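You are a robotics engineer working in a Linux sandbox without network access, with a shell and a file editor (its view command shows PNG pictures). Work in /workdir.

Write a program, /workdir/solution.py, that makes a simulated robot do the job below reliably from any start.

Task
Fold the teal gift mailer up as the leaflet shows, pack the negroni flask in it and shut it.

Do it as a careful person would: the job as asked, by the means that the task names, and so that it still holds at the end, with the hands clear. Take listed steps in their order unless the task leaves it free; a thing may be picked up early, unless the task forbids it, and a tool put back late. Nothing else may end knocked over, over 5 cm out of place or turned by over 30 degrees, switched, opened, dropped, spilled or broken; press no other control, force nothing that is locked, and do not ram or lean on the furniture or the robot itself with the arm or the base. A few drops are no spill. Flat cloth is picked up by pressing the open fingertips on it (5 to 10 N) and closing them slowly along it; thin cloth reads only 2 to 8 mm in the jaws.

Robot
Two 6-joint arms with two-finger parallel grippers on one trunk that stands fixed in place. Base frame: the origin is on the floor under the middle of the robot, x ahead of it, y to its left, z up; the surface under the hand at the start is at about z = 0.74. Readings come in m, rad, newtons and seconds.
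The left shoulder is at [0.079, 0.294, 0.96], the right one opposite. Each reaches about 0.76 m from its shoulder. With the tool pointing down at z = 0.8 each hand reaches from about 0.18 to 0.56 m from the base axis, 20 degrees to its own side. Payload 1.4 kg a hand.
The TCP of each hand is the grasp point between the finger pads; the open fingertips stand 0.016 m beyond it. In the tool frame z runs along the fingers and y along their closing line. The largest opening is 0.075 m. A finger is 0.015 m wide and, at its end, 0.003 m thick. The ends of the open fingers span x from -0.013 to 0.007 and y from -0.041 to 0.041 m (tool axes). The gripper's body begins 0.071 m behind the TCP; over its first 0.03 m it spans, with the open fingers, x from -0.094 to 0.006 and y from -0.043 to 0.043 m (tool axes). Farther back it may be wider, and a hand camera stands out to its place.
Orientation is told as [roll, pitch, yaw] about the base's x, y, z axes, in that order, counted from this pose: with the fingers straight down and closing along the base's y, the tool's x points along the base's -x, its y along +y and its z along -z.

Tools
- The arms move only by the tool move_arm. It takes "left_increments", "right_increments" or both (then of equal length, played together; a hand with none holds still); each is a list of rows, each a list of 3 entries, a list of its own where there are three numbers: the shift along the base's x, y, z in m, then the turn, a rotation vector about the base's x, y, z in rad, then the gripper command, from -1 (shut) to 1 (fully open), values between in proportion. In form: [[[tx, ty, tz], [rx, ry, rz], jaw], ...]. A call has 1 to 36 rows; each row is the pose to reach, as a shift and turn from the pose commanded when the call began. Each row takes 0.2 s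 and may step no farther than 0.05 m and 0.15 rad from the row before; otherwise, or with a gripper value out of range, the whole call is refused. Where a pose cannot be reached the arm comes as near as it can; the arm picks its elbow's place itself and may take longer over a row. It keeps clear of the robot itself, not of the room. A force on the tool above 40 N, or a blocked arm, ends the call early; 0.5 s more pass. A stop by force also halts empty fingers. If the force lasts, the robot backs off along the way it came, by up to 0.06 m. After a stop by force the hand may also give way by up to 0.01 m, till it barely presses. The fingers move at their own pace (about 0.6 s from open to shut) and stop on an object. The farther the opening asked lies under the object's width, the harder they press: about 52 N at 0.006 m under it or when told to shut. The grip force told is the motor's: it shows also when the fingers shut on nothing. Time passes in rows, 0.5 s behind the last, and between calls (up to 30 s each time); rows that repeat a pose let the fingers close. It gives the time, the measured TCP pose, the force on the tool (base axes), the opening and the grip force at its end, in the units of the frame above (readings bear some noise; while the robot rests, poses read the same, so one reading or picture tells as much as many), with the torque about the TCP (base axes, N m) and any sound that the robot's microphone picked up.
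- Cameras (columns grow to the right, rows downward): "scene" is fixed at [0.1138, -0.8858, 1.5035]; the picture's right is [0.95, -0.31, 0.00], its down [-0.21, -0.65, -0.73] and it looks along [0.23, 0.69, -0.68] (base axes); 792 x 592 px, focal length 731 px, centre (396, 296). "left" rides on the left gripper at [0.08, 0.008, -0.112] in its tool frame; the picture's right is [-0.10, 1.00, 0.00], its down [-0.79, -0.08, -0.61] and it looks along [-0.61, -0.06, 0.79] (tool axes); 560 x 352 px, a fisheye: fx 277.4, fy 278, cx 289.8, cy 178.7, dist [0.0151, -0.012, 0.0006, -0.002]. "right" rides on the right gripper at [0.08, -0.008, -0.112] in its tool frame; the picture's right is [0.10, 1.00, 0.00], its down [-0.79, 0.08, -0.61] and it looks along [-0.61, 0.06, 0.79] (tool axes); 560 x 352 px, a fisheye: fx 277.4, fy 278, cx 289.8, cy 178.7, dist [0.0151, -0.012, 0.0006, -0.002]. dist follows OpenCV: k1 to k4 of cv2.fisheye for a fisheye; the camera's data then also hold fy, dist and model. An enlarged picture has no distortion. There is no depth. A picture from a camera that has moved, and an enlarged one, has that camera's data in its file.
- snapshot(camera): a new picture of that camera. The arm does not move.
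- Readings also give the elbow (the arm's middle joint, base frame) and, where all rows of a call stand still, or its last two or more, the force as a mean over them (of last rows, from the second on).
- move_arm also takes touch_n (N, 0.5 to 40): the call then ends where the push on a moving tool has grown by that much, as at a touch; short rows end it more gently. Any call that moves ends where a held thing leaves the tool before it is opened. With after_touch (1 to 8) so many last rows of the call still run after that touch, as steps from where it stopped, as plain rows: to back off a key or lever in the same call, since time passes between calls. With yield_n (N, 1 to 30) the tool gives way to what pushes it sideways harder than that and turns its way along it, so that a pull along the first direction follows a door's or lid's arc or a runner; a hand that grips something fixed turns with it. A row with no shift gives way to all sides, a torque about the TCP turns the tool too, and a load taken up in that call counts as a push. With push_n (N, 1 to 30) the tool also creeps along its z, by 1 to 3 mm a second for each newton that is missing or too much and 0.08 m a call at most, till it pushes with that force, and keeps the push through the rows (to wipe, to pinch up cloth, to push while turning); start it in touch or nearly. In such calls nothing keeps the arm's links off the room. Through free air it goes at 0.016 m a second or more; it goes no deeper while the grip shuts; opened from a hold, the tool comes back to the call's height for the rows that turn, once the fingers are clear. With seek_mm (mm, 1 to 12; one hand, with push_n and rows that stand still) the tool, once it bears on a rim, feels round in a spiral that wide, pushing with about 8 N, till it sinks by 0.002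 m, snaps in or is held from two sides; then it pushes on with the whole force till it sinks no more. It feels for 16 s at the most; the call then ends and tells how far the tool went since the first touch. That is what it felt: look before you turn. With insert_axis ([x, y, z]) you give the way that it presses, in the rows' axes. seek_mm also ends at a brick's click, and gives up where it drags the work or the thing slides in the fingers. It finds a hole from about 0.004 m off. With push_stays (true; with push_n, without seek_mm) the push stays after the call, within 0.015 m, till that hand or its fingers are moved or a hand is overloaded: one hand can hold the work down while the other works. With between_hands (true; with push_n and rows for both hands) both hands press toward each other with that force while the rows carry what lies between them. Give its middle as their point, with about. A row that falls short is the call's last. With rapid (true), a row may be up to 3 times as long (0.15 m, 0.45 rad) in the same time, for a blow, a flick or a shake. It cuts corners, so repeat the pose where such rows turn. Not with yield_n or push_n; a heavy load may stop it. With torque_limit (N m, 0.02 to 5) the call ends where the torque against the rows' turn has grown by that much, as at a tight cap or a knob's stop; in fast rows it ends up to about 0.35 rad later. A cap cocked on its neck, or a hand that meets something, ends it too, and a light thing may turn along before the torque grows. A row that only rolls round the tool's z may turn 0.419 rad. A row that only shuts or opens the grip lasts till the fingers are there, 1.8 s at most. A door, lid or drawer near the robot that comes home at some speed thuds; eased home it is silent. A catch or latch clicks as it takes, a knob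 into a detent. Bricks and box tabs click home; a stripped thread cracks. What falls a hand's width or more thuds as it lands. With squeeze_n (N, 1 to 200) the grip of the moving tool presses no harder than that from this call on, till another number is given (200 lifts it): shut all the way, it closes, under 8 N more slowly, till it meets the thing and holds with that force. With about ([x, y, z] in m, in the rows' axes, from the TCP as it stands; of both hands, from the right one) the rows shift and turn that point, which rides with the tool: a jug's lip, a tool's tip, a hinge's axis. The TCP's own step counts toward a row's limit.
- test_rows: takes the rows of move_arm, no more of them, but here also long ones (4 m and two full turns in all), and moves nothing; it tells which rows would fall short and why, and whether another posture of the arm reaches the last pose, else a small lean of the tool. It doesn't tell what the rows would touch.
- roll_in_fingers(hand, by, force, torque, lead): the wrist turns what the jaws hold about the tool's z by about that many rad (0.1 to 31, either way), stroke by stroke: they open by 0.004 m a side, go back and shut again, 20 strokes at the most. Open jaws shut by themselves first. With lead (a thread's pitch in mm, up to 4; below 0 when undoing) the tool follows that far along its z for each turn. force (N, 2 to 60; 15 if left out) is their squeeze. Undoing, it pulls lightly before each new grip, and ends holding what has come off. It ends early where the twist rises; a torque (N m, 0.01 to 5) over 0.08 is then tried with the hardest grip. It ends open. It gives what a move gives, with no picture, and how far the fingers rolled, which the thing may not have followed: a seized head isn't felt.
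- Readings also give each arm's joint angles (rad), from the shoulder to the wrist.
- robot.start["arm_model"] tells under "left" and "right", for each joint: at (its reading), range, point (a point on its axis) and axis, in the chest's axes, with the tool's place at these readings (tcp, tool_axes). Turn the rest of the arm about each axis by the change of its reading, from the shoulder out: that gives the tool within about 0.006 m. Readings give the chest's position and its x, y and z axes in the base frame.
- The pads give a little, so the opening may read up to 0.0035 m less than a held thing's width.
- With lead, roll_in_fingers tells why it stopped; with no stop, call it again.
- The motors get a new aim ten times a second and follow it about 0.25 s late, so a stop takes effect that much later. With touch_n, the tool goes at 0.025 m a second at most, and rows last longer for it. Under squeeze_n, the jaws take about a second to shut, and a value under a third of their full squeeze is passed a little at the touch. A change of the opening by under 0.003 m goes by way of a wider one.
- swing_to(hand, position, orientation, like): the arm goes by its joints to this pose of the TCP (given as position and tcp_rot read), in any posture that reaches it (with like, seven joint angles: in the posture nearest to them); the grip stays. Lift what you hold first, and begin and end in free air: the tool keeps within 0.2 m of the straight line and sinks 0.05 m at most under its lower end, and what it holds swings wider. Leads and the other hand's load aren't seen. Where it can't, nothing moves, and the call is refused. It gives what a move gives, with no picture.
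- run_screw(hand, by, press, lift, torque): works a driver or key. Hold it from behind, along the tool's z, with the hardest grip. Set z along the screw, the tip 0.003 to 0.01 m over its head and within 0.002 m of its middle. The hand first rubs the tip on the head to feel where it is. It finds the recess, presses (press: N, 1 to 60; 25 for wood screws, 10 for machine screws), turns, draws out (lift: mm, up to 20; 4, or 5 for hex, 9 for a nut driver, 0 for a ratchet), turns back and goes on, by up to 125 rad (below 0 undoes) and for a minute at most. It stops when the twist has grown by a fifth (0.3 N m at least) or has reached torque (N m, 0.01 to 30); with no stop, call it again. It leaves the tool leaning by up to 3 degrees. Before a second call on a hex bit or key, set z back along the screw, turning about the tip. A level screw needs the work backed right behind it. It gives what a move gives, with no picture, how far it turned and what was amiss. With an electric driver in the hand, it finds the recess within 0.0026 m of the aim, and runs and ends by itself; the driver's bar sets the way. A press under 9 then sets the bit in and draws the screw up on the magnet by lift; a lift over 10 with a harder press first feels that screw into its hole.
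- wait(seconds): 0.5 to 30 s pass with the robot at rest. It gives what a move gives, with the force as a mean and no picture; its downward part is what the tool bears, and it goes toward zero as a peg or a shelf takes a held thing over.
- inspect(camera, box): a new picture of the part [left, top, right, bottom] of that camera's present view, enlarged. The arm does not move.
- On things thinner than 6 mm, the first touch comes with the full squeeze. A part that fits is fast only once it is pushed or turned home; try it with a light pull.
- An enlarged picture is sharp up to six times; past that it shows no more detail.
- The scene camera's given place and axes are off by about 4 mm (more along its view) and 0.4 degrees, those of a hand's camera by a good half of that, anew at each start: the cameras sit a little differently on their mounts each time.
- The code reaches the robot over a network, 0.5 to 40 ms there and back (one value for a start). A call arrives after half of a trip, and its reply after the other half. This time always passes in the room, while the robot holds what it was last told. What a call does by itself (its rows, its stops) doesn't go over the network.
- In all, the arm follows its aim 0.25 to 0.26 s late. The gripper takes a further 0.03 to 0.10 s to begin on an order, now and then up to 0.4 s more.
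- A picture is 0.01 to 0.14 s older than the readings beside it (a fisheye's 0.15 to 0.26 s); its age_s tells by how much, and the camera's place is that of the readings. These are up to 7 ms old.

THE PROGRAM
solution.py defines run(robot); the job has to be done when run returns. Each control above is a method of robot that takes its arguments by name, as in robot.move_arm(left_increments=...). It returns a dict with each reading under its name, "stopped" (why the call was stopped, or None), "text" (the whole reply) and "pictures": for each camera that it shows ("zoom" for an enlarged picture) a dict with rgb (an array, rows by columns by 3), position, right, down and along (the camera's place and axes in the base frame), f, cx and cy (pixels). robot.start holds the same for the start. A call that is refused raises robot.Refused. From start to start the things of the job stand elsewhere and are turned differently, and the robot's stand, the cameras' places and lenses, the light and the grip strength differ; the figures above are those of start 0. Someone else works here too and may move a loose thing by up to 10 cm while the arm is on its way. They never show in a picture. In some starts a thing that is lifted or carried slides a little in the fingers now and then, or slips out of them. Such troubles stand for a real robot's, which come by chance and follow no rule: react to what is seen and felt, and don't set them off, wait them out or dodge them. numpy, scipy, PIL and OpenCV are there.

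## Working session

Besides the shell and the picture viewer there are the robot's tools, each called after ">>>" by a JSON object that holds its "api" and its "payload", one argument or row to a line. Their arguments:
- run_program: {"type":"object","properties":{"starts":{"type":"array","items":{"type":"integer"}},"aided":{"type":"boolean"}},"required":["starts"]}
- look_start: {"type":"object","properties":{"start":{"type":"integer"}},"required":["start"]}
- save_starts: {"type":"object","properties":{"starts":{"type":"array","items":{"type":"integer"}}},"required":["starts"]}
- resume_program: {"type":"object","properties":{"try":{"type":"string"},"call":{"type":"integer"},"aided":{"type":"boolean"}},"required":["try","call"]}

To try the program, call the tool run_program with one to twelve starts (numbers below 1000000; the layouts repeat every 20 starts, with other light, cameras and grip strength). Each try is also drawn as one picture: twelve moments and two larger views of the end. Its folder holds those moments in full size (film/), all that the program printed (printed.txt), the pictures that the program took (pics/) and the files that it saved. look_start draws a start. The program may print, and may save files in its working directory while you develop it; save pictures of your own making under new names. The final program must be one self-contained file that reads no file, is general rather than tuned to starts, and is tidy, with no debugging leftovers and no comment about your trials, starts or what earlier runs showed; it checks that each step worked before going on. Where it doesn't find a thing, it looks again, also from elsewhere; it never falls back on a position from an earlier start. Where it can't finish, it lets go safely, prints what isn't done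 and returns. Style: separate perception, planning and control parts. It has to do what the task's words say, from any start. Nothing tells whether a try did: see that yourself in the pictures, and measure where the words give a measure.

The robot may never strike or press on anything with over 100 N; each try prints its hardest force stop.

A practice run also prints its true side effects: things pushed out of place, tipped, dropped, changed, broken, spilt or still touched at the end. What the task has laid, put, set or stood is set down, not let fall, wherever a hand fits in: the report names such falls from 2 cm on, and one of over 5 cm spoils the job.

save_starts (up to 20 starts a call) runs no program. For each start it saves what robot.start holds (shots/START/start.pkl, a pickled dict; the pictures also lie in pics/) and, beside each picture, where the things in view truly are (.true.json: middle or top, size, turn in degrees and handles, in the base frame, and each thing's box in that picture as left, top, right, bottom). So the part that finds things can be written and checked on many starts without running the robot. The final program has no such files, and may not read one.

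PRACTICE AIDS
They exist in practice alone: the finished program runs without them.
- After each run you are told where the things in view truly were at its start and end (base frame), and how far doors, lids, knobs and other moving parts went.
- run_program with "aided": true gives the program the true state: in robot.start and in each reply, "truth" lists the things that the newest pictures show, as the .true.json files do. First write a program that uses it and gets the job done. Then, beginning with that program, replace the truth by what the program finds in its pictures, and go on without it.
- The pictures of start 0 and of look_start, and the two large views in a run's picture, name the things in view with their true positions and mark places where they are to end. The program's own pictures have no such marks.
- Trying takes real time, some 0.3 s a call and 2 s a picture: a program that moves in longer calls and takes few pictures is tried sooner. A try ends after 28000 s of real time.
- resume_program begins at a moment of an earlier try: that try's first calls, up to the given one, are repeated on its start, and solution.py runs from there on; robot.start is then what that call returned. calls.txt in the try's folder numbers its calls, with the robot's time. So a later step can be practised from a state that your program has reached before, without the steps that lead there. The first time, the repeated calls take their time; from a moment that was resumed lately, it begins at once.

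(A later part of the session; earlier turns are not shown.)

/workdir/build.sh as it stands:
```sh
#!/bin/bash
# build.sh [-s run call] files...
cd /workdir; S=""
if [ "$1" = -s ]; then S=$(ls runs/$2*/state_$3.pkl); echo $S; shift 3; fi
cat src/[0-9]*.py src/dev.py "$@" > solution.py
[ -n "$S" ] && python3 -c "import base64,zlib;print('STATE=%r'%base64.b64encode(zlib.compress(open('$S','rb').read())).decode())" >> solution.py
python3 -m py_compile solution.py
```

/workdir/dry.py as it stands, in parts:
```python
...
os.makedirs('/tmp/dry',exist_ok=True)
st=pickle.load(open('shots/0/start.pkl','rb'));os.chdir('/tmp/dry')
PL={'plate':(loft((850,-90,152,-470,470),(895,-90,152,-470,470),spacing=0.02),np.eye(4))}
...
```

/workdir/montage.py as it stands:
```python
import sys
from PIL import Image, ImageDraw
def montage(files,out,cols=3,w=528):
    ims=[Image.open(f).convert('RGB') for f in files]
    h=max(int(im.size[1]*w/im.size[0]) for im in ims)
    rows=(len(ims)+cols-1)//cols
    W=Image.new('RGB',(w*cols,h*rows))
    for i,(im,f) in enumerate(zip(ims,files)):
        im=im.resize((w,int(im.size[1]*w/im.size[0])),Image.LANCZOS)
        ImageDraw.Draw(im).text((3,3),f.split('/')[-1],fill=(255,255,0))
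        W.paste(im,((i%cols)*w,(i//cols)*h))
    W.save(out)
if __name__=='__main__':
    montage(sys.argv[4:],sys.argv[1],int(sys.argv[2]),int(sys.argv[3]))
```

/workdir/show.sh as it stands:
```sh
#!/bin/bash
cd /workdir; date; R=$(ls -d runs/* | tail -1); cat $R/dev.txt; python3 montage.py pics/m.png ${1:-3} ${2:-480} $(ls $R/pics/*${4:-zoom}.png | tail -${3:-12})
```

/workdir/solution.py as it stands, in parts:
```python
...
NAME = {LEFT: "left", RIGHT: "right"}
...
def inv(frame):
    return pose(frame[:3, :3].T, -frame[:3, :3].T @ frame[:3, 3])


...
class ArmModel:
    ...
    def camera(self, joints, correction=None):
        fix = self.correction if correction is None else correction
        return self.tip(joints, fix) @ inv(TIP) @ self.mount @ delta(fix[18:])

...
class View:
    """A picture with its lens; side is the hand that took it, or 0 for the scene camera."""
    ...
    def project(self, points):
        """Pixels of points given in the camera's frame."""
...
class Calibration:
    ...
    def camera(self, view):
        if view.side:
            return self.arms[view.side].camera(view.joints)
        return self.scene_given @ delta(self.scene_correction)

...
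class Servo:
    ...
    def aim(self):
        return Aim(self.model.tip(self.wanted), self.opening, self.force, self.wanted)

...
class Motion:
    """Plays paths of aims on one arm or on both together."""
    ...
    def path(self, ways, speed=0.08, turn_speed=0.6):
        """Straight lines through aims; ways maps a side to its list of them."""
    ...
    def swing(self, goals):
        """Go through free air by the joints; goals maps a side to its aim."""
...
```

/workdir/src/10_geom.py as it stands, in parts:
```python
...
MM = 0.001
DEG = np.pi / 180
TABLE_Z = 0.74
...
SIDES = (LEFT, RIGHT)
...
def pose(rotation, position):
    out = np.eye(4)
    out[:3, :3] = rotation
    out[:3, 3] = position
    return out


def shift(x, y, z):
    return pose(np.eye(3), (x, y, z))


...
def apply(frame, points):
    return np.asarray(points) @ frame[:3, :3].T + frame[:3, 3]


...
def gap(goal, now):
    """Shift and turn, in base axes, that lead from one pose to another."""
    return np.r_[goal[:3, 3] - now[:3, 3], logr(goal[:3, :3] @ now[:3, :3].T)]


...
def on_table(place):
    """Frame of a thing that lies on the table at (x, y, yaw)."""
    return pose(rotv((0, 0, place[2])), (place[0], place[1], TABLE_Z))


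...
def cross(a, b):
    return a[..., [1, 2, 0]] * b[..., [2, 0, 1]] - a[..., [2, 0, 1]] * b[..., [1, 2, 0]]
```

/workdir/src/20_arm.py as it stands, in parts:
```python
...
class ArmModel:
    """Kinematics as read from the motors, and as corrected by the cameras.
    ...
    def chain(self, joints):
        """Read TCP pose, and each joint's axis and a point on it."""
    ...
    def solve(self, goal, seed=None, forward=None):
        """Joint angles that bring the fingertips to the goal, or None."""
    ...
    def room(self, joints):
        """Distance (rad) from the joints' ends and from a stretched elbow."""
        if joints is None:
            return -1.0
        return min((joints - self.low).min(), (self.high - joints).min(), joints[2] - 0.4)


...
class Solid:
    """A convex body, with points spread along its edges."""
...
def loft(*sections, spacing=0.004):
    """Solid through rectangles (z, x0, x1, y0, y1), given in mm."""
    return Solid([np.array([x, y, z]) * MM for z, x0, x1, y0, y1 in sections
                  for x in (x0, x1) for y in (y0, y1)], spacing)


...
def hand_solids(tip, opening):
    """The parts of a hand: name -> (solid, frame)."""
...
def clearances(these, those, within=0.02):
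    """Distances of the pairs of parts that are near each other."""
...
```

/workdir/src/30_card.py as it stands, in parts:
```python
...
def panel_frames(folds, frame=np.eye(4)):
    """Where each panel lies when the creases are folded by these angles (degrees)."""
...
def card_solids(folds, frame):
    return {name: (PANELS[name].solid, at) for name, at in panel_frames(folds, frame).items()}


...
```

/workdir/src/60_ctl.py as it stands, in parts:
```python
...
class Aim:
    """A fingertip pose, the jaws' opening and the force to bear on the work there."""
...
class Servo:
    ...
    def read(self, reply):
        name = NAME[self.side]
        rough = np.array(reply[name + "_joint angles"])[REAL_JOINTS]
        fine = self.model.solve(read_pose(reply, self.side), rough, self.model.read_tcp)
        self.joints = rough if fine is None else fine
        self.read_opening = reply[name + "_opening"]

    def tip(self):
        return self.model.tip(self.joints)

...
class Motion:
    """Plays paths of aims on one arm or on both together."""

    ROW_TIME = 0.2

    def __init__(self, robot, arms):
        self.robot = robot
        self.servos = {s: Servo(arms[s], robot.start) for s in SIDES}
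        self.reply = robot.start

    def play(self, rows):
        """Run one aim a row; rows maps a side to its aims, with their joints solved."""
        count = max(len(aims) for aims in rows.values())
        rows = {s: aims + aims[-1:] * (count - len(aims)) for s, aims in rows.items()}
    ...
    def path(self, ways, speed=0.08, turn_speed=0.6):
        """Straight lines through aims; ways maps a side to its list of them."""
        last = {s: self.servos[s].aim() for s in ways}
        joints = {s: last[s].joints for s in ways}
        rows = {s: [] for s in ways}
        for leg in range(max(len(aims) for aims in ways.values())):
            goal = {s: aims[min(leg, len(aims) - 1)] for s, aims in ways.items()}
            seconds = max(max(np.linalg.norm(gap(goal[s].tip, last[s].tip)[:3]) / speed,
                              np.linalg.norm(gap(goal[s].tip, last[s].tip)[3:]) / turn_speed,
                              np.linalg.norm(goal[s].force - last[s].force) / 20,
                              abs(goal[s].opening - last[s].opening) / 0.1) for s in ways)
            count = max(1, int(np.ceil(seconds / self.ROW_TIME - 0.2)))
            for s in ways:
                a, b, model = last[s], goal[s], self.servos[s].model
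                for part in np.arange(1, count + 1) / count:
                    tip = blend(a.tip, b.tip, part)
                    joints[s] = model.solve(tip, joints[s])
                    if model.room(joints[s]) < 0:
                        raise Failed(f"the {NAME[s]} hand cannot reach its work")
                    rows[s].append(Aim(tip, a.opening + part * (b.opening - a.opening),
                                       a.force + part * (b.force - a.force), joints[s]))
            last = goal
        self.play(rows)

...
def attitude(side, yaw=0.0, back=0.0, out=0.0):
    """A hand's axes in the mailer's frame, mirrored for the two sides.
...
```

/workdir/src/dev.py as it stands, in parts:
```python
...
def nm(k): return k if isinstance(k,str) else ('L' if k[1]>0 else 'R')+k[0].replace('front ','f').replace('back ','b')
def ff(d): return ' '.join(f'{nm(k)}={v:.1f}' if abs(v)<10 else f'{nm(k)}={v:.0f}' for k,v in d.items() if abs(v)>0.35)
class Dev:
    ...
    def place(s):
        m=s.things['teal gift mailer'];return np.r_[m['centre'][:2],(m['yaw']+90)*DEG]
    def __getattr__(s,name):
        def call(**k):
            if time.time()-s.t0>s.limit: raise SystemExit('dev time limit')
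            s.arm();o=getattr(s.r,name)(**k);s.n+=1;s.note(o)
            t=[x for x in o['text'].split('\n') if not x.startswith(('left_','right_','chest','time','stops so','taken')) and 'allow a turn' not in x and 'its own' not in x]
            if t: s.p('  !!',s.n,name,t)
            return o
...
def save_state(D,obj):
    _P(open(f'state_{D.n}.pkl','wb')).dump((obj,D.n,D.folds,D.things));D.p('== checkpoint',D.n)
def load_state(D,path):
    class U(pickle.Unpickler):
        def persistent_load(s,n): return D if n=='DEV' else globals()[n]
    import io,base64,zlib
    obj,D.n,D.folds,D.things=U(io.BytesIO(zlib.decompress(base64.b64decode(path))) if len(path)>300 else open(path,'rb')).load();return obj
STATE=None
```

View /workdir/pics/lay.png

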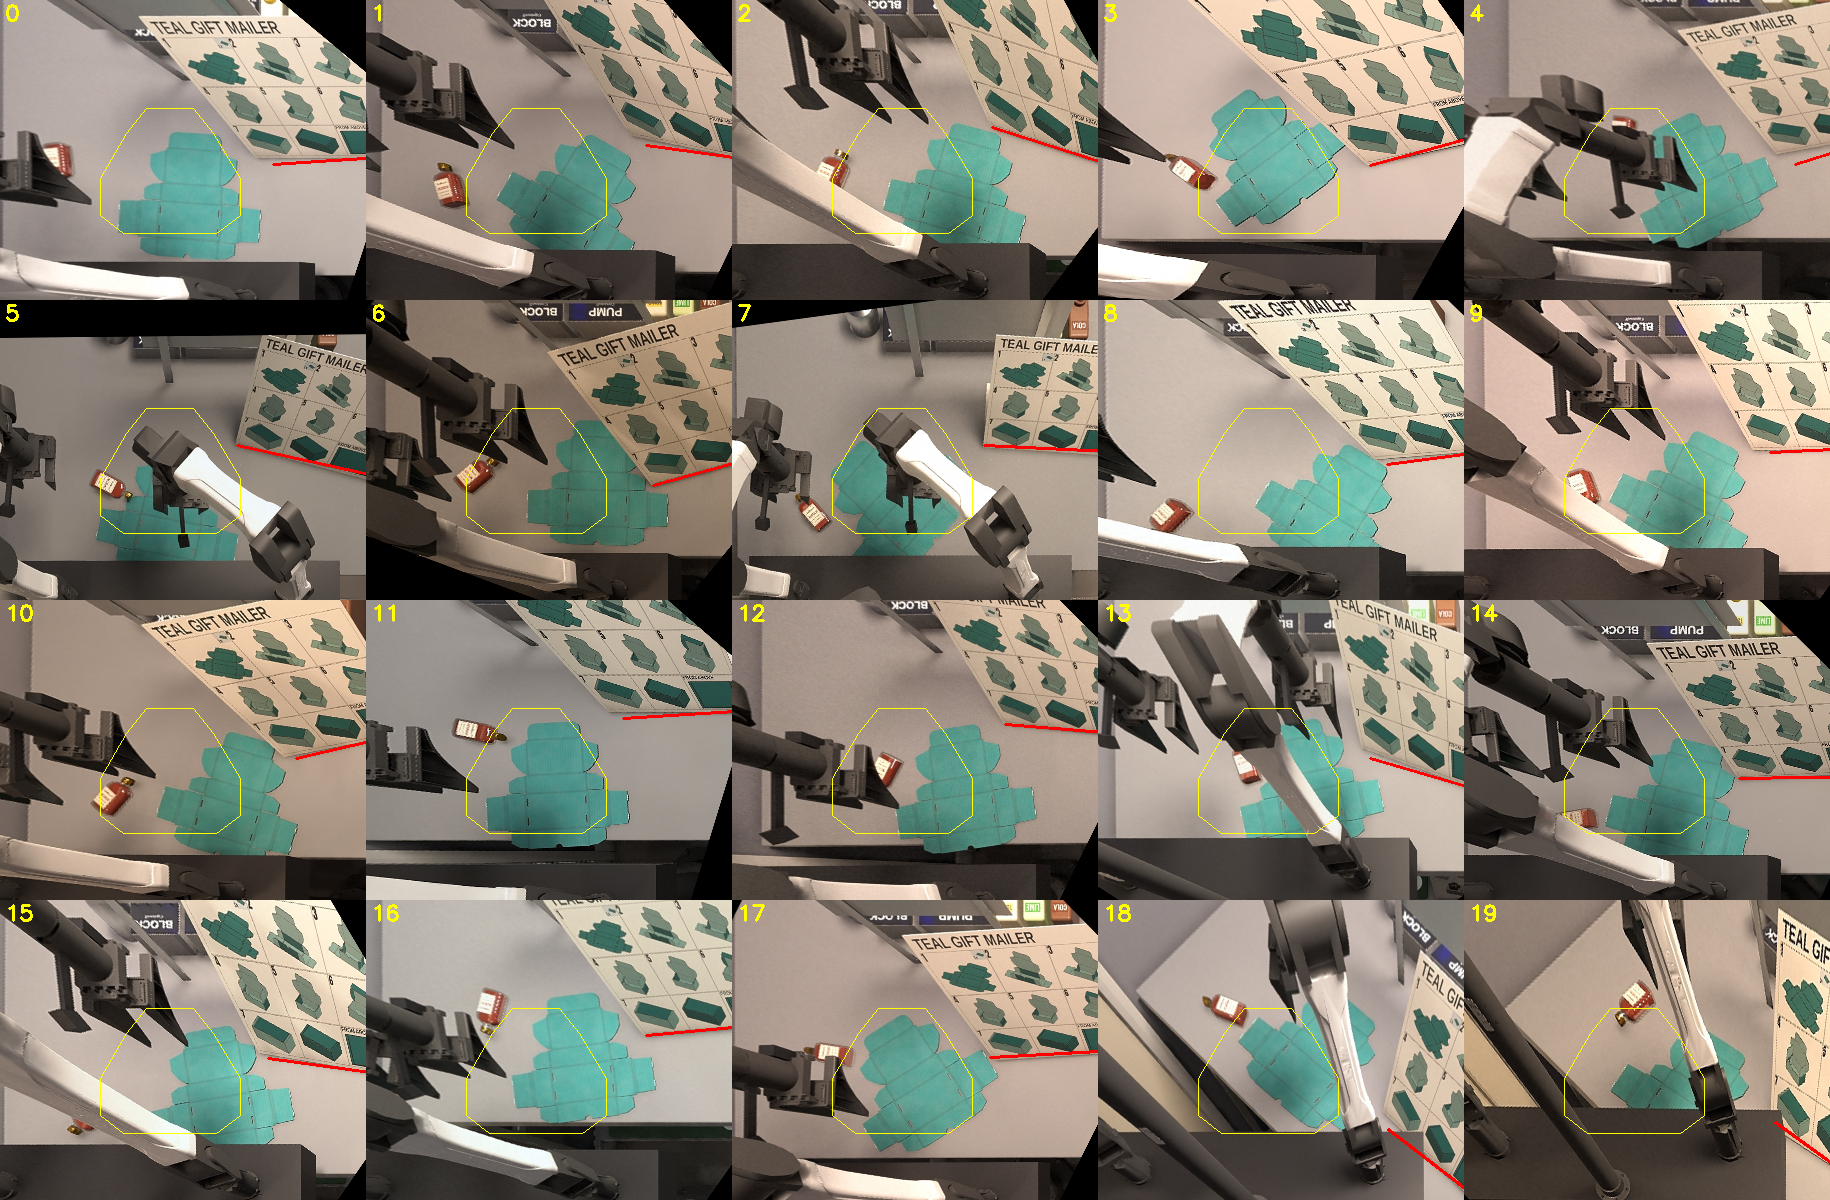

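```bash
cd /workdir; cat > tool.py <<'E'
import glob
for _f in sorted(glob.glob('src/[1-6]*.py')): exec(open(_f).read())
import itertools
np.set_printoptions(precision=1,suppress=True,linewidth=200)
st=pickle.load(open('shots/0/start.pkl','rb'))
ARM={s:ArmModel(st,s) for s in SIDES}
PLATE={'plate':(loft((850,-90,152,-470,470),(895,-90,152,-470,470),spacing=0.02),np.eye(4))}
def leaflet(k):
    a,b=pickle.load(open('/workdir/lay.pkl','rb'))[k][:2];t=(b-a)/np.linalg.norm(b-a);n=np.array([-t[1],t[0],0])
    a=b-t*max(.42,np.linalg.norm(b-a))
    return Solid([p+o for p in(a,b) for o in(0*n,.2*n,.1*n+[0,0,.28])],0.02),np.eye(4)
LEAF={('leaf',k):leaflet(k) for k in (0,5,6,14,17)}
_ball=np.array([v for v in itertools.product((-1,0,1),repeat=3) if any(v)],float);BALL=Solid(_ball/np.linalg.norm(_ball,axis=1)[:,None]*.04,1)
def arm_solids(model,q,opening):
    H=hand_solids(model.tip(q),opening);p=model.chain(q)[2]
    for i,c in enumerate([p[4],p[3],(p[3]+p[4])/2,.8*p[3]+.2*p[2],.6*p[3]+.4*p[2]]): H['wrist',i]=(BALL,shift(*c))
    return H
def low(H): return min(apply(at,so.corners)[:,2].min()-TABLE_Z+(0.006 if k[0]=='finger' and k[-1]==0 else 0) for k,(so,at) in H.items())
def worst(c): return min(((d,k) for k,d in c.items()),key=lambda x:x[0],default=(0.02,None))
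def probe(B,s,tip,o=0,folds=(),skip=lambda a,b:False,other=None,seed=None):
    q=ARM[s].solve(B@tip,seed);r=ARM[s].room(q)
    if r<0: return dict(room=(r*.1,None))
    H=arm_solids(ARM[s],q,o*MM);out=dict(room=(r*.1,q),table=(low(H),None),plate=worst(clearances(H,PLATE)))
    if s<0: out['leaf']=worst(clearances(H,LEAF))
    if other: out['other']=worst(clearances(H,other))
    if folds: out['card']=min((worst({k:d for k,d in clearances(H,card_solids(f,B)).items() if not skip(*k)}) for f in folds),key=lambda x:x[0])
    return out
def score(p): return min(v[0] for v in p.values())*1000
def say(p): return ' '.join(f"{k}={v[0]*1000:.0f}"+(f"{v[1]}" if k in('card','other') else '') for k,v in p.items() if v[0]<.0199).replace("'",'')
def T(s,u,v,z,yaw=0,back=0,out=0): return pose(attitude(s,yaw,back,out),np.array([u,s*v,z])*MM)
E
cat > s1.py <<'E'
from tool import *
B=on_table((.36,.03,0))
# holder under the lid
R=[]
for u,v,yaw,back,out in itertools.product((-30,-15),(30,55),(45,70,90,110,135),(-50,-40,-30,-20),(20,30,40,50)):
    p=probe(B,-1,T(-1,u,v,4,yaw,back,out),0,[{'back':140,'lid':5}],lambda a,b:b=='floor' and a[-1]==0);R.append((score(p),(u,v,yaw,back,out),say(p)))
for r in sorted(R,key=lambda r:-r[0])[:8]: print(r)
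# fork on ear
def fork(wall,w,e,g,r=18,h=30):
    f={wall:w,(wall+' ear',1):e};F=panel_frames(f)[wall+' ear',1];sg=1 if wall=='back' else -1
    d=np.array([sg*np.sin(g*DEG),np.cos(g*DEG),0]);z=-d;y=np.array([0,0,-1.]);x=np.cross(y,z)
    return F@pose(np.c_[x,y,z],np.array([sg*(54+h),90+r,1.3])*MM),f
for wall in('back','front'):
  for w in (0,20,40,60,80,100,120,140,150):
    R=[]
    for e in ((10,25,40,50,60) if w<=80 else (0,)):
      for g in range(-10,80,10):
        t,f=fork(wall,w,e,g);p=probe(B,1,t,6,[f],lambda a,b:a[0]=='finger' and b in(wall,(wall+' ear',1)));R.append((score(p),e,g,say(p)))
    ok={}
    for sc,e,g,_ in R:
        if sc>5: ok.setdefault(e,[]).append(g)
    print(wall,w,{e:(g[0],g[-1]) for e,g in ok.items()},'' if ok else max(R))
E
time timeout 500 python3 s1.py
```

```text
(np.float64(-1.9389164854739294), (-30, 55, 90, -40, 50), 'room=-2')
(np.float64(-1.9463337496700595), (-30, 55, 110, -50, 40), 'room=-2')
(np.float64(-3.9760368780297872), (-15, 55, 110, -40, 50), 'room=-4')
(np.float64(-4.206873242183451), (-15, 30, 135, -40, 50), 'room=-4')
(np.float64(-7.9444273938219965), (-15, 55, 135, -50, 40), 'room=-8')
(np.float64(-8.267646143040785), (-30, 30, 135, -40, 50), 'room=-8')
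(np.float64(-8.417328460162924), (-15, 30, 45, -20, 30), 'table=6 card=-8(rail, flap)')
(np.float64(-8.974031290491768), (-30, 55, 110, -40, 50), 'room=-9')
back 0 {40: (-10, 10), 50: (-10, 20), 60: (-10, 20)} 
back 20 {25: (0, 20), 40: (-10, 30), 50: (-10, 30), 60: (-10, 30)} 
back 40 {25: (20, 20), 40: (0, 30), 50: (0, 30), 60: (-10, 30)} 
back 60 {40: (20, 30), 50: (10, 30), 60: (10, 30)} 
back 80 {40: (30, 30), 50: (30, 30), 60: (30, 30)} 
back 100 {} (np.float64(-0.8294602948697022), 0, 40, 'card=-1(rail, (wing, 1))')
back 120 {} (np.float64(-0.8294026816053762), 0, 40, 'table=13 card=-1(rail, (wing, 1))')
back 140 {} (np.float64(-0.8293822591978611), 0, 40, 'room=9 table=2 card=-1(rail, (wing, 1))')
back 150 {} (np.float64(-4.842723854633114), 0, 70, 'room=-5')
front 0 {40: (-10, 20), 50: (-10, 30), 60: (-10, 0)} 
front 20 {40: (10, 20), 50: (0, 20), 60: (-10, 20)} 
front 40 {40: (20, 40), 50: (10, 40), 60: (10, 50)} 
front 60 {10: (50, 70), 25: (40, 70), 40: (30, 70), 50: (30, 70), 60: (20, 70)} 
front 80 {10: (40, 70), 25: (40, 70), 40: (40, 70), 50: (40, 70), 60: (40, 70)} 
front 100 {0: (50, 70)} 
front 120 {0: (60, 70)} 
front 140 {0: (70, 70)} 
front 150 {} (np.float64(-4.969601031070714), 0, 60, 'room=-5')
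real	0m8.236s
user	0m8.255s
sys	0m0.086s
```

```bash
cd /workdir; python3 - <<'E'
s=open('src/60_ctl.py').read()
s=s.replace("""                for part in np.arange(1, count + 1) / count:
                    tip = blend""","""                notches = max(1, int(abs(b.opening - a.opening) / self.JAW_STEP))
                for part in np.arange(1, count + 1) / count:
                    tip = blend""")
s=s.replace("""                    rows[s].append(Aim(tip, a.opening + part * (b.opening - a.opening),
                                       a.force + part * (b.force - a.force), joints[s]))""","""                    opening = a.opening + round(part * notches) / notches * (b.opening - a.opening)
                    rows[s].append(Aim(tip, opening, a.force + part * (b.force - a.force), joints[s]))""")
s=s.replace("    ROW_TIME = 0.2\n","    ROW_TIME = 0.2\n    JAW_STEP = 0.0035\n")
open('src/60_ctl.py','w').write(s)
E
cat > s1.py <<'E'
from tool import *
B=on_table((.36,.03,0))
def fork(wall,w,e,g,r=27,h=27):
    f={wall:w,(wall+' ear',1):e};F=panel_frames(f)[wall+' ear',1];sg=1 if wall=='back' else -1
    d=np.array([sg*np.sin(g*DEG),np.cos(g*DEG),0]);z=-d;y=np.array([0,0,-1.]);x=np.cross(y,z)
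    return F@pose(np.c_[x,y,z],np.array([sg*(54+h),90+r,1.3])*MM),f
for wall,r,h in(('back',28,27),('back',30,32),('front',16,32)):
  for w,e in ((0,45),(20,45),(40,40),(60,25),(85,0),(120,0),(140,0),(147,0)):
      print(wall,r,h,w,e,end=': ')
      for g in range(0,85,5):
        t,f=fork(wall,w,e,g,r,h);p=probe(B,1,t,6,[f],lambda a,b:a[0]=='finger' and b in(wall,(wall+' ear',1)))
        if score(p)>0: print('%d:%.0f'%(g,score(p)),end=' ')
      print()
E
time timeout 500 python3 s1.py
```

```text
back 28 27 0 45: 0:19 5:18 10:17 15:16 20:15 
back 28 27 20 45: 0:19 5:18 10:17 15:16 20:16 25:17 30:15 35:9 40:0 
back 28 27 40 40: 0:6 5:16 10:17 15:16 20:16 25:16 30:11 35:6 
back 28 27 60 25: 20:3 25:15 30:10 35:2 
back 28 27 85 0: 35:3 40:3 
back 28 27 120 0: 40:3 
back 28 27 140 0: 40:0 
back 28 27 147 0: 
back 30 32 0 45: 0:20 5:20 10:20 15:20 20:10 
back 30 32 20 45: 0:20 5:20 10:20 15:20 20:20 25:19 30:16 35:11 
back 30 32 40 40: 0:9 5:19 10:20 15:20 20:20 25:19 30:13 35:7 40:2 
back 30 32 60 25: 20:8 25:18 30:14 35:5 
back 30 32 85 0: 30:1 35:4 40:3 45:2 
back 30 32 120 0: 35:4 40:3 45:2 
back 30 32 140 0: 40:3 45:2 
back 30 32 147 0: 
front 16 32 0 45: 0:14 5:9 20:2 25:5 30:4 
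front 16 32 20 45: 0:10 5:16 10:17 15:17 20:11 25:1 
front 16 32 40 40: 15:4 20:13 25:20 30:20 35:20 40:13 45:5 
front 16 32 60 25: 35:9 40:19 45:20 50:20 55:20 60:20 65:20 70:20 75:20 80:13 
front 16 32 85 0: 40:7 45:18 50:20 55:20 60:20 65:20 70:20 75:17 80:11 
front 16 32 120 0: 50:6 55:16 60:20 65:20 70:20 75:20 80:19 
front 16 32 140 0: 65:6 70:8 75:3 
front 16 32 147 0: 
real	0m4.238s
user	0m4.275s
sys	0m0.082s
```

```bash
cd /workdir; cat > src/x.py <<'E'
def A(s,u,v,z,yaw=0,back=0,out=0,f=(0,0,0),o=0): return Aim(B@pose(attitude(s,yaw,back,out),np.array([u,s*v,z])*MM),o*MM,B[:3,:3]@(np.array(f)*[1,s,1]))
def W(s): return (inv(B)@M.servos[s].tip())[:3,3]/MM*[1,s,1]
def rep(tag,*ss):
    x=''
    for s in ss:
        v=M.servos[s];x+=f" {NAME[s][0]}{B[:3,:3].T@(v.tip()-v.aim().tip)[:3,3]/MM*[1,s,1]}"
    m=D.things['teal gift mailer'];p=inv(B)@on_table(D.place())
    D.p(' '.join(f"{D.n} {tag} {x} | {ff({k:v for k,v in D.fresh.items() if abs(v-D.shown.get(k,0))>.9})} @{p[0,3]/MM:.0f},{p[1,3]/MM:.0f},{np.arctan2(p[1,0],p[0,0])/DEG:.0f}".split())+(f" z{m['centre'][2]} tilt{m['tilt']}" if m['tilt']>0.5 or m['centre'][2]>.7425 else ''))
    D.shown.update({k:v for k,v in D.fresh.items() if abs(v-D.shown.get(k,0))>.9})
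def zoom(u=0,v=0,w=130,z=40):
    v0=View(dict(LENS,rgb=np.zeros((1,1,3))),0);x,y=v0.project(apply(inv(C.camera(v0))@B,[[u*MM,v*MM,z*MM]]))[0]
    D.inspect(camera='scene',box=[max(x-w,0),max(y-w*.75,0),min(x+w,792),min(y+w*.75,592)])
def keep(): save_state(D,(arms,C,M.servos,B,LENS))
def retrue():
    global B
    B=on_table(D.place())
def run(robot):
    global D,M,C,B,arms,LENS
    D=robot=Dev(robot);D.shown={}
    try:
        M=Motion.__new__(Motion);M.robot=D;M.reply=D.start
        arms,C,M.servos,B,LENS=load_state(D,STATE)
        experiment()
    except Failed: D.p(traceback.format_exc(limit=-4));zoom()
E
sed -i 's/ for k,v in d.items() if abs(v)>0.35)/ for k,v in d.items())/' src/dev.py
cat > src/p.py <<'E'
def pry(u,hinge,r,movers,top=40,f=12,att=(0,0,3)):
    z0={1:0,-1:0}
    def P(s,t,f=0,z=0,d=0):
        t=t if s in movers else 0
        return A(s,u,hinge+(r+d)*np.cos(t*DEG)+3,z0[s]+z+(r+d)*np.sin(t*DEG),att[0],att[1],att[2]+t/4,f=(0,-f*np.cos(t*DEG),-f*np.sin(t*DEG)))
    def go(L,sp=0.04): M.path({s:[P(s,*a) for a in L] for s in SIDES},sp)
    M.swing({s:P(s,0,0,30,6) for s in SIDES})
    go([(0,0,6,5),(0,0,-2.5,5)],0.06);rep('touch',1,-1);z0={s:W(s)[2] for s in SIDES}
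    go([(0,0,-.3,-5),(0,0,.3,-9),(0,0,.7,-11),(0,f,-2),(0,f,-2)]);rep('seat',1,-1)
    ts=np.linspace(0,top,6)[1:];fs=f*np.array([1,1,.9,.7,.4])
    M.path({s:[P(s,t,g,1) if s in movers else P(s,0,g*np.cos(t*DEG),-2) for t,g in zip(ts,fs)] for s in SIDES},.04);rep('up',1,-1)
    D.wait(seconds=2)
    M.path({s:[P(s,top,0,1,12),P(s,top,0,50,14)] for s in SIDES},.06);rep('off')
def fork(wall,w,e,g,r,h,o,n=0):
    F=panel_frames({wall:w,(wall+' ear',1):e},B)[wall+' ear',1];sg=1 if wall=='back' else -1
    z=-np.array([sg*np.sin(g*DEG),np.cos(g*DEG),0]);y=np.array([0,0,-1.])
    return Aim(F@pose(np.c_[np.cross(y,z),y,z],np.array([sg*(54+h),90+r,1.3+n])*MM),o*MM)
def wall_up(wall):
    sg=1 if wall=='back' else -1
    hu,hv,ha=(20,30,(90,0,25)) if sg<0 else (-10,20,(90,-8,25))
    def hold(z,f=0): return A(-1,hu,hv,z,*ha,f=(0,0,-f))
    r,h,g=(16,30,68) if sg<0 else (30,31,43)
    u=sg*80
    M.swing({-1:hold(80),1:A(1,u,162,60,0,0,45,o=30)})
    M.path({-1:[hold(12),hold(1),hold(1,14)],1:[A(1,u,150,30,0,0,45,o=30),A(1,u,142,15,0,0,45,o=30)]},.06);rep('hold',1,-1)
    M.path({1:[A(1,u,122,15,0,0,45,o=30),fork(wall,0,45,5,30,26,20,3),fork(wall,0,45,10,r+2,h-2,6)]},.04);rep('fork',1);zoom(u,90,90)
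    K=[(10,45,12),(20,45,15),(30,43,22),(40,40,30),(50,33,40),(60,25,50),(70,14,60),(85,2,g)] if sg<0 else [(10,45,15),(20,45,20),(30,43,22),(40,40,25),(50,33,27),(60,25,30),(70,14,35),(82,2,g)]
    M.path({1:[fork(wall,*k,r,h,6) for k in K[:4]]},.04,.4);rep('w40',1)
    M.path({1:[fork(wall,*k,r,h,6) for k in K[4:]]},.04,.4);rep('w85',1)
    M.path({1:[fork(wall,*K[-1],r,h,0)]*2});rep('clamp',1);zoom(u,90,90)
    M.path({-1:[hold(10),hold(80),A(-1,-60,170,120,60,-10,10)]},.1)
    M.path({1:[fork(wall,w,0,g,r,h,0) for w in (95,105,115,125,133,141)]},.04,.4);rep('w141',1);zoom()
    D.wait(seconds=6);rep('held')
    M.path({1:[fork(wall,w,3,g,r,h,0) for w in (130,115,100,84)]},.04,.4);rep('w84',1)
    M.path({1:[fork(wall,84,3,g,r,h,26),fork(wall,84,3,g,r+50*np.cos(g*DEG),h+50*np.sin(g*DEG),26)]},.06);rep('free')
    M.path({1:[A(1,u*.6,190,110,0,0,20)]},.1)
E
cat > src/e6.py <<'E'
def experiment():
    D.snapshot(camera='scene');rep('start')
    pry(-76,90,49,(1,));wall_up('front');retrue();keep()
    pry(76,90,49,(1,));wall_up('back');zoom();D.wait(seconds=10);rep('end');keep()
E
cat > dry.py <<'E'
import solution as S, os
from solution import *
import tool as TL
os.makedirs('/tmp/dry',exist_ok=True)
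st=pickle.load(open('shots/0/start.pkl','rb'));os.chdir('/tmp/dry')
def play(self,rows,**kw):
    count=max(len(a) for a in rows.values());worst={};self.robot.n+=1
    for i in range(count):
        for s,a in rows.items():
            a=a[min(i,len(a)-1)];v=self.servos[s]
            if np.abs(a.joints-v.joints).max()>.3: worst['jump',s]=-np.abs(a.joints-v.joints).max()
            v.joints=v.wanted=v.sent=a.joints;v.opening=v.read_opening=a.opening;v.force=a.force
            r=v.model.room(a.joints)
            if r<0.06: worst['room',s]=min(worst.get(('room',s),1),r/10)
        H={s:TL.arm_solids(v.model,v.joints,v.opening) for s,v in self.servos.items()}
        c=clearances(H[1],H[-1],0.008)
        for s in rows:
            c.update(clearances(H[s],TL.PLATE,0.008))
            if s<0: c.update(clearances(H[s],TL.LEAF,0.015))
            if getattr(S,'EXPECT',None): c.update({((s,k[0]),k[1]):d for k,d in clearances(H[s],{k:v for k,v in card_solids(S.EXPECT[0],S.B).items() if k not in S.EXPECT[1]},0.004).items() if k[0][-1]!=0 or k[1] in S.EXPECT[0]})
            for k,(so,at) in H[s].items():
                z=apply(at,so.corners)[:,2].min()-TABLE_Z
                if z<(-0.006 if k[-1]==0 else 0.006): c[k,'table']=z
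        for k,d in c.items(): worst[k]=min(worst.get(k,1),d)
    if worst: print(self.robot.n,[f.line[:50] for f in traceback.extract_stack() if f.name not in('play','path','swing','go')][-1],str([(k,round(float(d)*1000)) for k,d in sorted(worst.items(),key=lambda x:x[1])[:3]]).replace("'",''))
Motion.play=play;Motion.look=lambda s,*a:[]
S.zoom=S.rep=S.keep=S.retrue=lambda *a,**k:None
Dev.p=lambda s,*a:print(*a)
class R:
    start=st;Refused=KeyError
    def __getattr__(s,n): return lambda **k:dict(st,text='')
S.run(R());print('dry done')
E
./build.sh -s 009 59 src/x.py src/p.py src/e6.py; timeout 200 python3 dry.py
```

```text
runs/009_start0/state_59.pkl
  !! 60 snapshot ['']
  !! 65 wait ['']
74 M.path({1:[fork(wall,w,0,g,r,h,0) for w in (95,105 [((room, 1), 3)]
  !! 75 wait ['']
79 M.swing({s:P(s,0,0,30,6) for s in SIDES}) [((rail, (leaf, 0)), 4), (((finger, -1, 2), (leaf, 5)), 4), ((rail, (leaf, 5)), 6)]
80 go([(0,0,6,5),(0,0,-2.5,5)],0.06);rep('touch',1,-1 [((rail, (leaf, 5)), -5), (((finger, -1, 2), (leaf, 5)), 2), (((finger, -1, 3), (leaf, 5)), 2)]
81 go([(0,0,-.3,-5),(0,0,.3,-9),(0,0,.7,-11),(0,f,-2) [((rail, (leaf, 5)), -5), (((finger, -1, 2), (leaf, 5)), 2), (((finger, -1, 3), (leaf, 5)), 2)]
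82 M.path({s:[P(s,t,g,1) if s in movers else P(s,0,g* [((rail, (leaf, 5)), -5), (((finger, -1, 2), (leaf, 5)), 2), (((finger, -1, 3), (leaf, 5)), 2)]
  !! 83 wait ['']
84 M.path({s:[P(s,top,0,1,12),P(s,top,0,50,14)] for s [((rail, (leaf, 5)), -6), ((rail, (leaf, 0)), -4), (((finger, -1, 2), (leaf, 5)), 1)]
85 M.swing({-1:hold(80),1:A(1,u,162,60,0,0,45,o=30)}) [(((finger, -1, 2), (leaf, 5)), 12), ((rail, (leaf, 0)), 15)]
  !! 93 wait ['']
  !! 97 wait ['']
dry done
```

```bash
cd /workdir; sed -i 's/att\[0\],att\[1\],att\[2\]+t\/4/att[0],att[1]-(20 if s<0 and u>50 else 0),att[2]+t\/4/' src/p.py; sed -i "s/ if not x.startswith/ if x and not x.startswith/" src/dev.py; ./build.sh -s 009 59 src/x.py src/p.py src/e6.py; timeout 200 python3 dry.py
```

```text
runs/009_start0/state_59.pkl
74 M.path({1:[fork(wall,w,0,g,r,h,0) for w in (95,105 [((room, 1), 3)]
79 M.swing({s:P(s,0,0,30,6) for s in SIDES}) [((rail, (leaf, 0)), 7)]
80 go([(0,0,6,5),(0,0,-2.5,5)],0.06);rep('touch',1,-1 [((rail, (leaf, 0)), 7), (((finger, -1, 2), (leaf, 5)), 12)]
81 go([(0,0,-.3,-5),(0,0,.3,-9),(0,0,.7,-11),(0,f,-2) [(((finger, -1, 0), table), -7), (((finger, 1, 0), table), -7), (((finger, -1, 2), (leaf, 5)), 12)]
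82 M.path({s:[P(s,t,g,1) if s in movers else P(s,0,g* [(((finger, -1, 0), table), -7), (((finger, 1, 0), table), -7), ((rail, (leaf, 0)), 12)]
84 M.path({s:[P(s,top,0,1,12),P(s,top,0,50,14)] for s [((rail, (leaf, 0)), 0), (((finger, -1, 2), (leaf, 5)), 12), ((rail, (leaf, 17)), 13)]
dry done
```

```bash
cd /workdir; python3 - <<'E'
s=open('src/p.py').read()
s=s.replace("z0={1:0,-1:0}\n","z0={1:0,-1:1.5 if u>50 else 0}\n").replace("P(s,top,0,50,14)","P(s,top,0,25,12)")
open('src/p.py','w').write(s)
E
./build.sh -s 009 59 src/x.py src/p.py src/e6.py
```

```text
runs/009_start0/state_59.pkl
```

>>> {"api": "resume_program", "payload": {
  "try": "009_start0",
  "call": 59,
  "aided": true
}}

```text
start 0: the program ran to its end; ended at 165 s after 45 calls; force stops 0; side effects: none; picture: runs/026_start0/film.png
truly, at the start (base frame, m): teal gift mailer middle [0.29, -0.026, 0.741], turned -94.0 degrees; negroni flask middle [0.45, 0.341, 0.753], turned 97.0 degrees; teal gift mailer inside top [0.294, -0.026, 0.743], turned -94.0 degrees; teal gift mailer left inner wall middle [0.303, 0.156, 0.741], turned to 0.0 degrees (shut 90.0, open 0.0); teal gift mailer left wall top middle [0.301, 0.126, 0.741], turned to 0.0 degrees (shut 90.0, open 0.0); teal gift mailer left outer wall middle [0.299, 0.095, 0.741], turned to -0.0 degrees (shut 90.0, open 0.0); teal gift mailer left back ear middle [0.378, 0.082, 0.741], turned to 0.0 degrees (shut 90.0, open 0.0); teal gift mailer right outer wall middle [0.282, -0.146, 0.741], turned to -0.0 degrees (shut 90.0, open 0.0); teal gift mailer right front ear middle [0.203, -0.133, 0.741], turned to -0.0 degrees (shut 90.0, open 0.0); teal gift mailer front wall middle [0.209, -0.02, 0.741], turned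 to 0.0 degrees (shut 90.0, open 0.0); teal gift mailer left front ear middle [0.218, 0.093, 0.741], turned to -0.0 degrees (shut 90.0, open 0.0); teal gift mailer right wall top middle [0.28, -0.177, 0.741], turned to 0.0 degrees (shut 90.0, open 0.0); teal gift mailer left lid wing middle [0.459, 0.065, 0.741], turned to 0.0 degrees (shut 90.0, open 0.0); teal gift mailer right back ear middle [0.363, -0.144, 0.741], turned to 0.0 degrees (shut 90.0, open 0.0); teal gift mailer back wall middle [0.372, -0.031, 0.741], turned to -0.0 degrees (shut 90.0, open 0.0); teal gift mailer right inner wall middle [0.278, -0.207, 0.741], turned to 0.0 degrees (shut 90.0, open 0.0)
truly, at the end (base frame, m): teal gift mailer middle [0.376, -0.012, 0.742], turned -91.0 degrees; negroni flask middle [0.45, 0.341, 0.753], turned 97.0 degrees; teal gift mailer inside top [0.38, -0.012, 0.743], turned -91.0 degrees; teal gift mailer left inner wall middle [0.38, 0.17, 0.742], turned to -0.0 degrees (shut 90.0, open 0.0); teal gift mailer left wall top middle [0.379, 0.14, 0.742], turned to 0.0 degrees (shut 90.0, open 0.0); teal gift mailer right inner wall middle [0.371, -0.194, 0.742], turned to -0.0 degrees (shut 90.0, open 0.0); teal gift mailer right wall top middle [0.372, -0.164, 0.742], turned to -0.0 degrees (shut 90.0, open 0.0); teal gift mailer right front ear middle [0.293, -0.123, 0.742], turned to 0.1 degrees (shut 90.0, open 0.0); teal gift mailer right outer wall middle [0.373, -0.133, 0.742], turned to 0.1 degrees (shut 90.0, open 0.0); teal gift mailer left back ear middle [0.458, 0.1, 0.742], turned to 0.0 degrees (shut 90.0, open 0.0); teal gift mailer left outer wall middle [0.379, 0.109, 0.742], turned to 0.0 degrees (shut 90.0, open 0.0); teal gift mailer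 left lid wing middle [0.54, 0.086, 0.742], turned to 0.1 degrees (shut 90.0, open 0.0); teal gift mailer right back ear middle [0.453, -0.127, 0.742], turned to 0.2 degrees (shut 90.0, open 0.0); teal gift mailer left front ear middle [0.298, 0.103, 0.743], turned to 4.0 degrees (shut 90.0, open 0.0); teal gift mailer front wall middle [0.294, -0.01, 0.742], turned to 0.0 degrees (shut 90.0, open 0.0); teal gift mailer back wall middle [0.457, -0.014, 0.741], turned to 0.0 degrees (shut 90.0, open 0.0)
truly, parts that move: teal gift mailer left inner wall turns from 90 (shut) to 0 (open) degrees: 0 at the start, 0 to 0 on the way, -0 at the end; teal gift mailer left wall top turns from 90 (shut) to 0 (open) degrees: 0 at the start, 0 to 0 on the way, 0 at the end; teal gift mailer left outer wall turns from 90 (shut) to 0 (open) degrees: -0 at the start, -0 to -0 on the way, 0 at the end; teal gift mailer left back ear turns from 90 (shut) to 0 (open) degrees: 0 at the start, 0 to 0.1 on the way, 0 at the end; teal gift mailer right outer wall turns from 90 (shut) to 0 (open) degrees: -0 at the start, -0 to 0.1 on the way, 0.1 at the end; teal gift mailer right front ear turns from 90 (shut) to 0 (open) degrees: -0 at the start, -0 to 0.1 on the way, 0.1 at the end; teal gift mailer front wall turns from 90 (shut) to 0 (open) degrees: 0 at the start, 0 to 0.2 on the way, 0 at the end; teal gift mailer left front ear turns from 90 (shut) to 0 (open) degrees: -0 at the start, -0 to 4 on the way, 4 at the end
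```

```bash
cd /workdir; ./show.sh 4 400 8
```

```text
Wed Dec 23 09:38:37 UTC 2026
60 start | @6,-1,0
62 touch l[-2.8 2.1 0.3] r[-2.7 1.4 1.4] | @6,-1,0
63 seat l[-3.4 -5.8 3.2] r[-1.7 -0.1 3.2] | @7,-3,0
64 up l[ 0.2 -4.2 -0.4] r[-2.9 0.9 2.3] | Lfear=4.0 @10,-5,-1
66 off | @10,-5,-1
68 hold l[-1.6 0. -0.5] r[-4.6 1.5 0.4] | @10,-5,-1
69 fork l[-5.6 0.8 -0.9] | @10,-5,-1
71 w40 l[-0.5 0.2 0.3] | @10,-5,-1
72 w85 l[ 3.8 -0.9 2. ] | @10,-5,-1
73 clamp l[-2.2 2.5 -2.3] | @10,-5,-1
76 w141 l[ 2.8 -0.7 -0.6] | @10,-5,-1
78 held | @10,-5,-1
79 w84 l[-0.9 0.9 0.6] | @10,-5,-1
80 free | @10,-5,-1
== checkpoint 81
83 touch l[-0.7 1.3 1. ] r[-3.9 1.6 2.1] | @0,0,-0
84 seat l[ -1. -10.3 3.7] r[-3.3 1.9 3.8] | @-1,-6,-0
85 up l[ 1.3 -8. -2.5] r[-4.1 4.1 2.5] | @-1,-6,-0
87 off | @-1,-6,-0
89 hold l[ 0.5 -0.8 -0.4] r[-4.1 4.9 -2.5] | @-1,-6,-0
90 fork l[ 7.8 -0.6 -1.6] | @-1,-6,-0
92 w40 l[-3.1 1.4 -0.6] | @-1,-6,-0
93 w85 l[ 1. -0.6 0.8] | @0,-6,-0
94 clamp l[1.4 0.1 1. ] | @0,-6,-0
97 w141 l[-5.1 0.8 -8.2] | @0,-6,-0
99 held | @0,-6,-0
100 w84 l[ 5.9 -0.2 0.9] | @0,-6,-0
101 free | @0,-6,-0
104 end | @0,-6,-0
== checkpoint 104
```

View /workdir/pics/m.png

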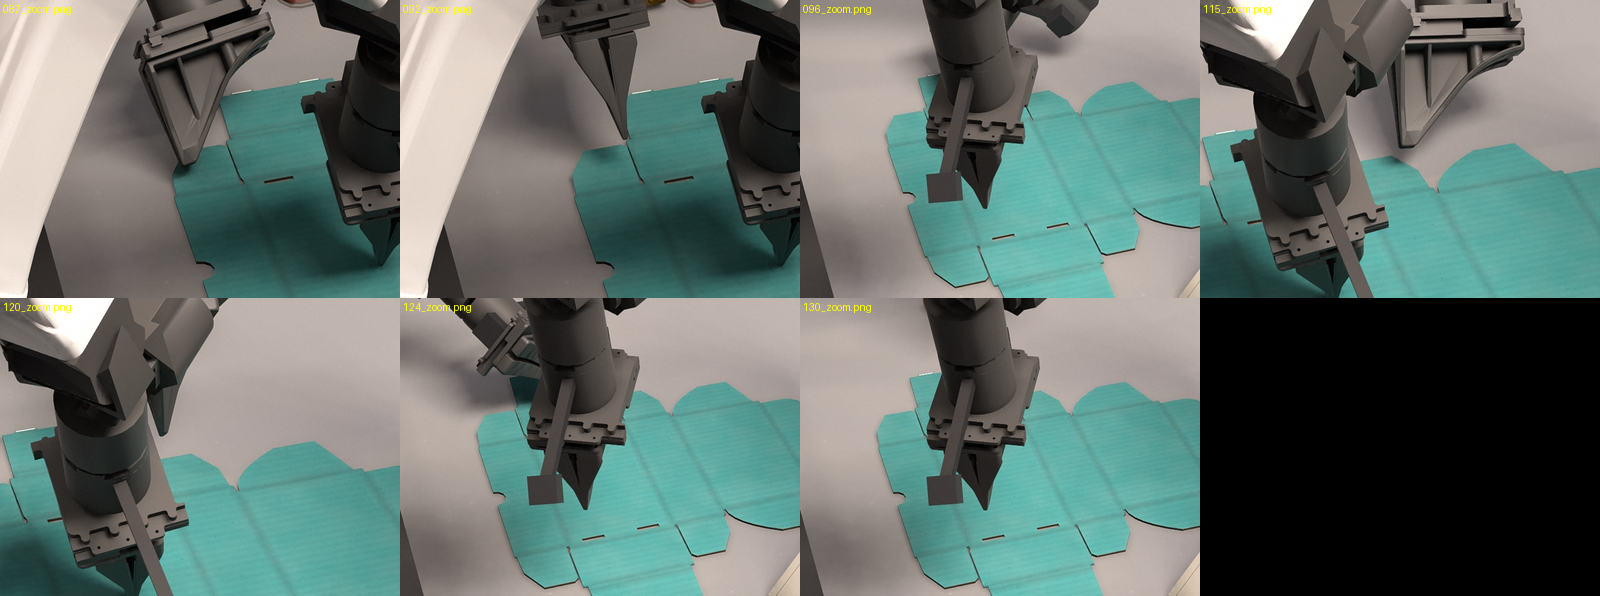

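```bash
cd /workdir; python3 - <<'E'
s=open('src/x.py').read()
s=s.replace("    B=on_table(D.place())\n","    B=G@on_table(D.place())\n").replace("p=inv(B)@on_table","p=inv(B)@G@on_table")
s=s.replace("arms,C,M.servos,B,LENS=load_state(D,STATE)","arms,C,M.servos,B,LENS,*G=load_state(D,STATE)\n        D.snapshot(camera='scene');G=G[0] if G else B@inv(on_table(D.place()))").replace("(arms,C,M.servos,B,LENS))","(arms,C,M.servos,B,LENS,G))").replace("global D,M,C,B,arms,LENS","global D,M,C,B,arms,LENS,G")
open('src/x.py','w').write(s)
E
cat > src/e6.py <<'E'
def ear(s): return D.folds['front ear',s]
def flatten(ss):
    if max(ear(s) for s in ss)>.3:
        M.path({s:[A(s,-76,132,22,0,0,3),A(s,-76,132,3,0,0,3),A(s,-76,132,-1,0,0,3),A(s,-76,132,-1,0,0,3),A(s,-76,132,20,0,0,3)] for s in ss},.08)
    retrue()
def squeeze(att,o,f,zs=0,sp=.04):
    z0={1:0,-1:0};a=att[2]*DEG;e0=(ear(1),ear(-1))
    lead=-o/2*np.cos(a) if o else (6 if att[0] else 3)*np.cos(a);lift=(o/2+3)*abs(np.sin(a))
    def P(s,d,z,f=0): return A(s,-76,141+d+lead,z0[s]+z+lift,*att,f=(0,-f,0),o=o)
    def go(L,sp=0.04): M.path({s:[P(s,*a) for a in L] for s in SIDES},sp,1)
    def now(): return ' '.join('(%.1f,%.1f)'%(141+lead-W(s)[1],W(s)[2]-lift-z0[s]) for s in SIDES)
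    go([(4,20),(3,5),(3,-2.5)],.08);z0={s:W(s)[2]-lift for s in SIDES}
    go([(-2,-1+zs,f/2),(-2,-2+zs,f),(-2,-2+zs,f)]);a1=now()
    go([(-3,7,f)],sp);D.p('sq',att,o,f,zs,'from %.1f %.1f'%e0,a1,'->',now(),'ears %.1f %.1f'%(ear(1),ear(-1)))
    go([(8,7),(8,22)],.08);flatten(SIDES)
def pinch(s,slide,press,K):
    z0=0;e0=ear(s)
    def P(v,z,a,o,f=0): return A(s,-76,v,z0+z,0,0,a,f=(0,0,-f),o=o)
    M.path({s:[P(109,24,6,72),P(109,9,6,72),P(109,1.5,6,72)]},.08);z0=W(s)[2]-4
    v=109-slide
    M.path({s:[P(v,4.3,6,72),P(v,2.5,4,72,press)]+[P(v,max(o/2*a*DEG,2.6-o/2*a*DEG),a,o,press) for a,o in K]},.04,.2)
    D.p('pinch',s,slide,press,K,'from %.1f -> %.1f'%(e0,ear(s)),'o %.1f'%(M.servos[s].read_opening/MM),'roll err %.1f'%(s*gap(M.servos[s].aim().tip,M.servos[s].tip())[3]/DEG))
    M.path({s:[P(v,7,-5,K[-1][1]),P(v+8,9,-3,70),P(v+8,24,0,70)]},.08);flatten((s,))
def experiment():
    M.swing({s:A(s,-76,150,30,0,0,3) for s in SIDES})
    for slide,press,K in((0,15,[(2.2,72),(2.2,64),(2.2,64),(0,60),(-5,56)]),(7,15,[(2.2,72),(2.2,64),(2.2,64),(0,60),(-5,56)]),(7,15,[(3,68),(2,64),(1,60),(0,56),(-5,56)]),(7,25,[(2.2,72),(2.2,62),(2.2,62),(-5,58)]),(7,8,[(2.2,72),(2.2,62),(2.2,62),(-5,58)])):
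        for s in SIDES: pinch(s,slide,press,K)
    for a in (((0,0,3),0,12),((0,0,3),0,5),((0,0,3),0,8,-1.5),((0,0,10),0,6),((0,0,20),0,6),((0,0,-5),0,6),((0,0,5),60,6),((0,0,20),30,6),((0,0,45),30,6),((-80,0,3),0,6)):
        for k in range(2): squeeze(*a)
E
./build.sh -s 009 59 src/x.py src/p.py src/e6.py; timeout 250 python3 dry.py | tail
```

```text
runs/009_start0/state_59.pkl
sq (0, 0, 20) 30 6 0 from 0.0 0.0 (2.0,-2.0) (2.0,-2.0) -> (3.0,7.0) (3.0,7.0) ears 0.0 0.0
sq (0, 0, 20) 30 6 0 from 0.0 0.0 (2.0,-2.0) (2.0,-2.0) -> (3.0,7.0) (3.0,7.0) ears 0.0 0.0
sq (0, 0, 45) 30 6 0 from 0.0 0.0 (2.0,-2.0) (2.0,-2.0) -> (3.0,7.0) (3.0,7.0) ears 0.0 0.0
159 go([(8,7),(8,22)],.08);flatten(SIDES) [(((finger, -1, 2), (leaf, 14)), 15)]
sq (0, 0, 45) 30 6 0 from 0.0 0.0 (2.0,-2.0) (2.0,-2.0) -> (3.0,7.0) (3.0,7.0) ears 0.0 0.0
163 go([(8,7),(8,22)],.08);flatten(SIDES) [(((finger, -1, 2), (leaf, 14)), 15)]
164 go([(4,20),(3,5),(3,-2.5)],.08);z0={s:W(s)[2]-lift [(((finger, -1, 2), (leaf, 14)), 13)]
sq (-80, 0, 3) 0 6 0 from 0.0 0.0 (2.0,-2.0) (2.0,-2.0) -> (3.0,7.0) (3.0,7.0) ears 0.0 0.0
sq (-80, 0, 3) 0 6 0 from 0.0 0.0 (2.0,-2.0) (2.0,-2.0) -> (3.0,7.0) (3.0,7.0) ears 0.0 0.0
dry done
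```

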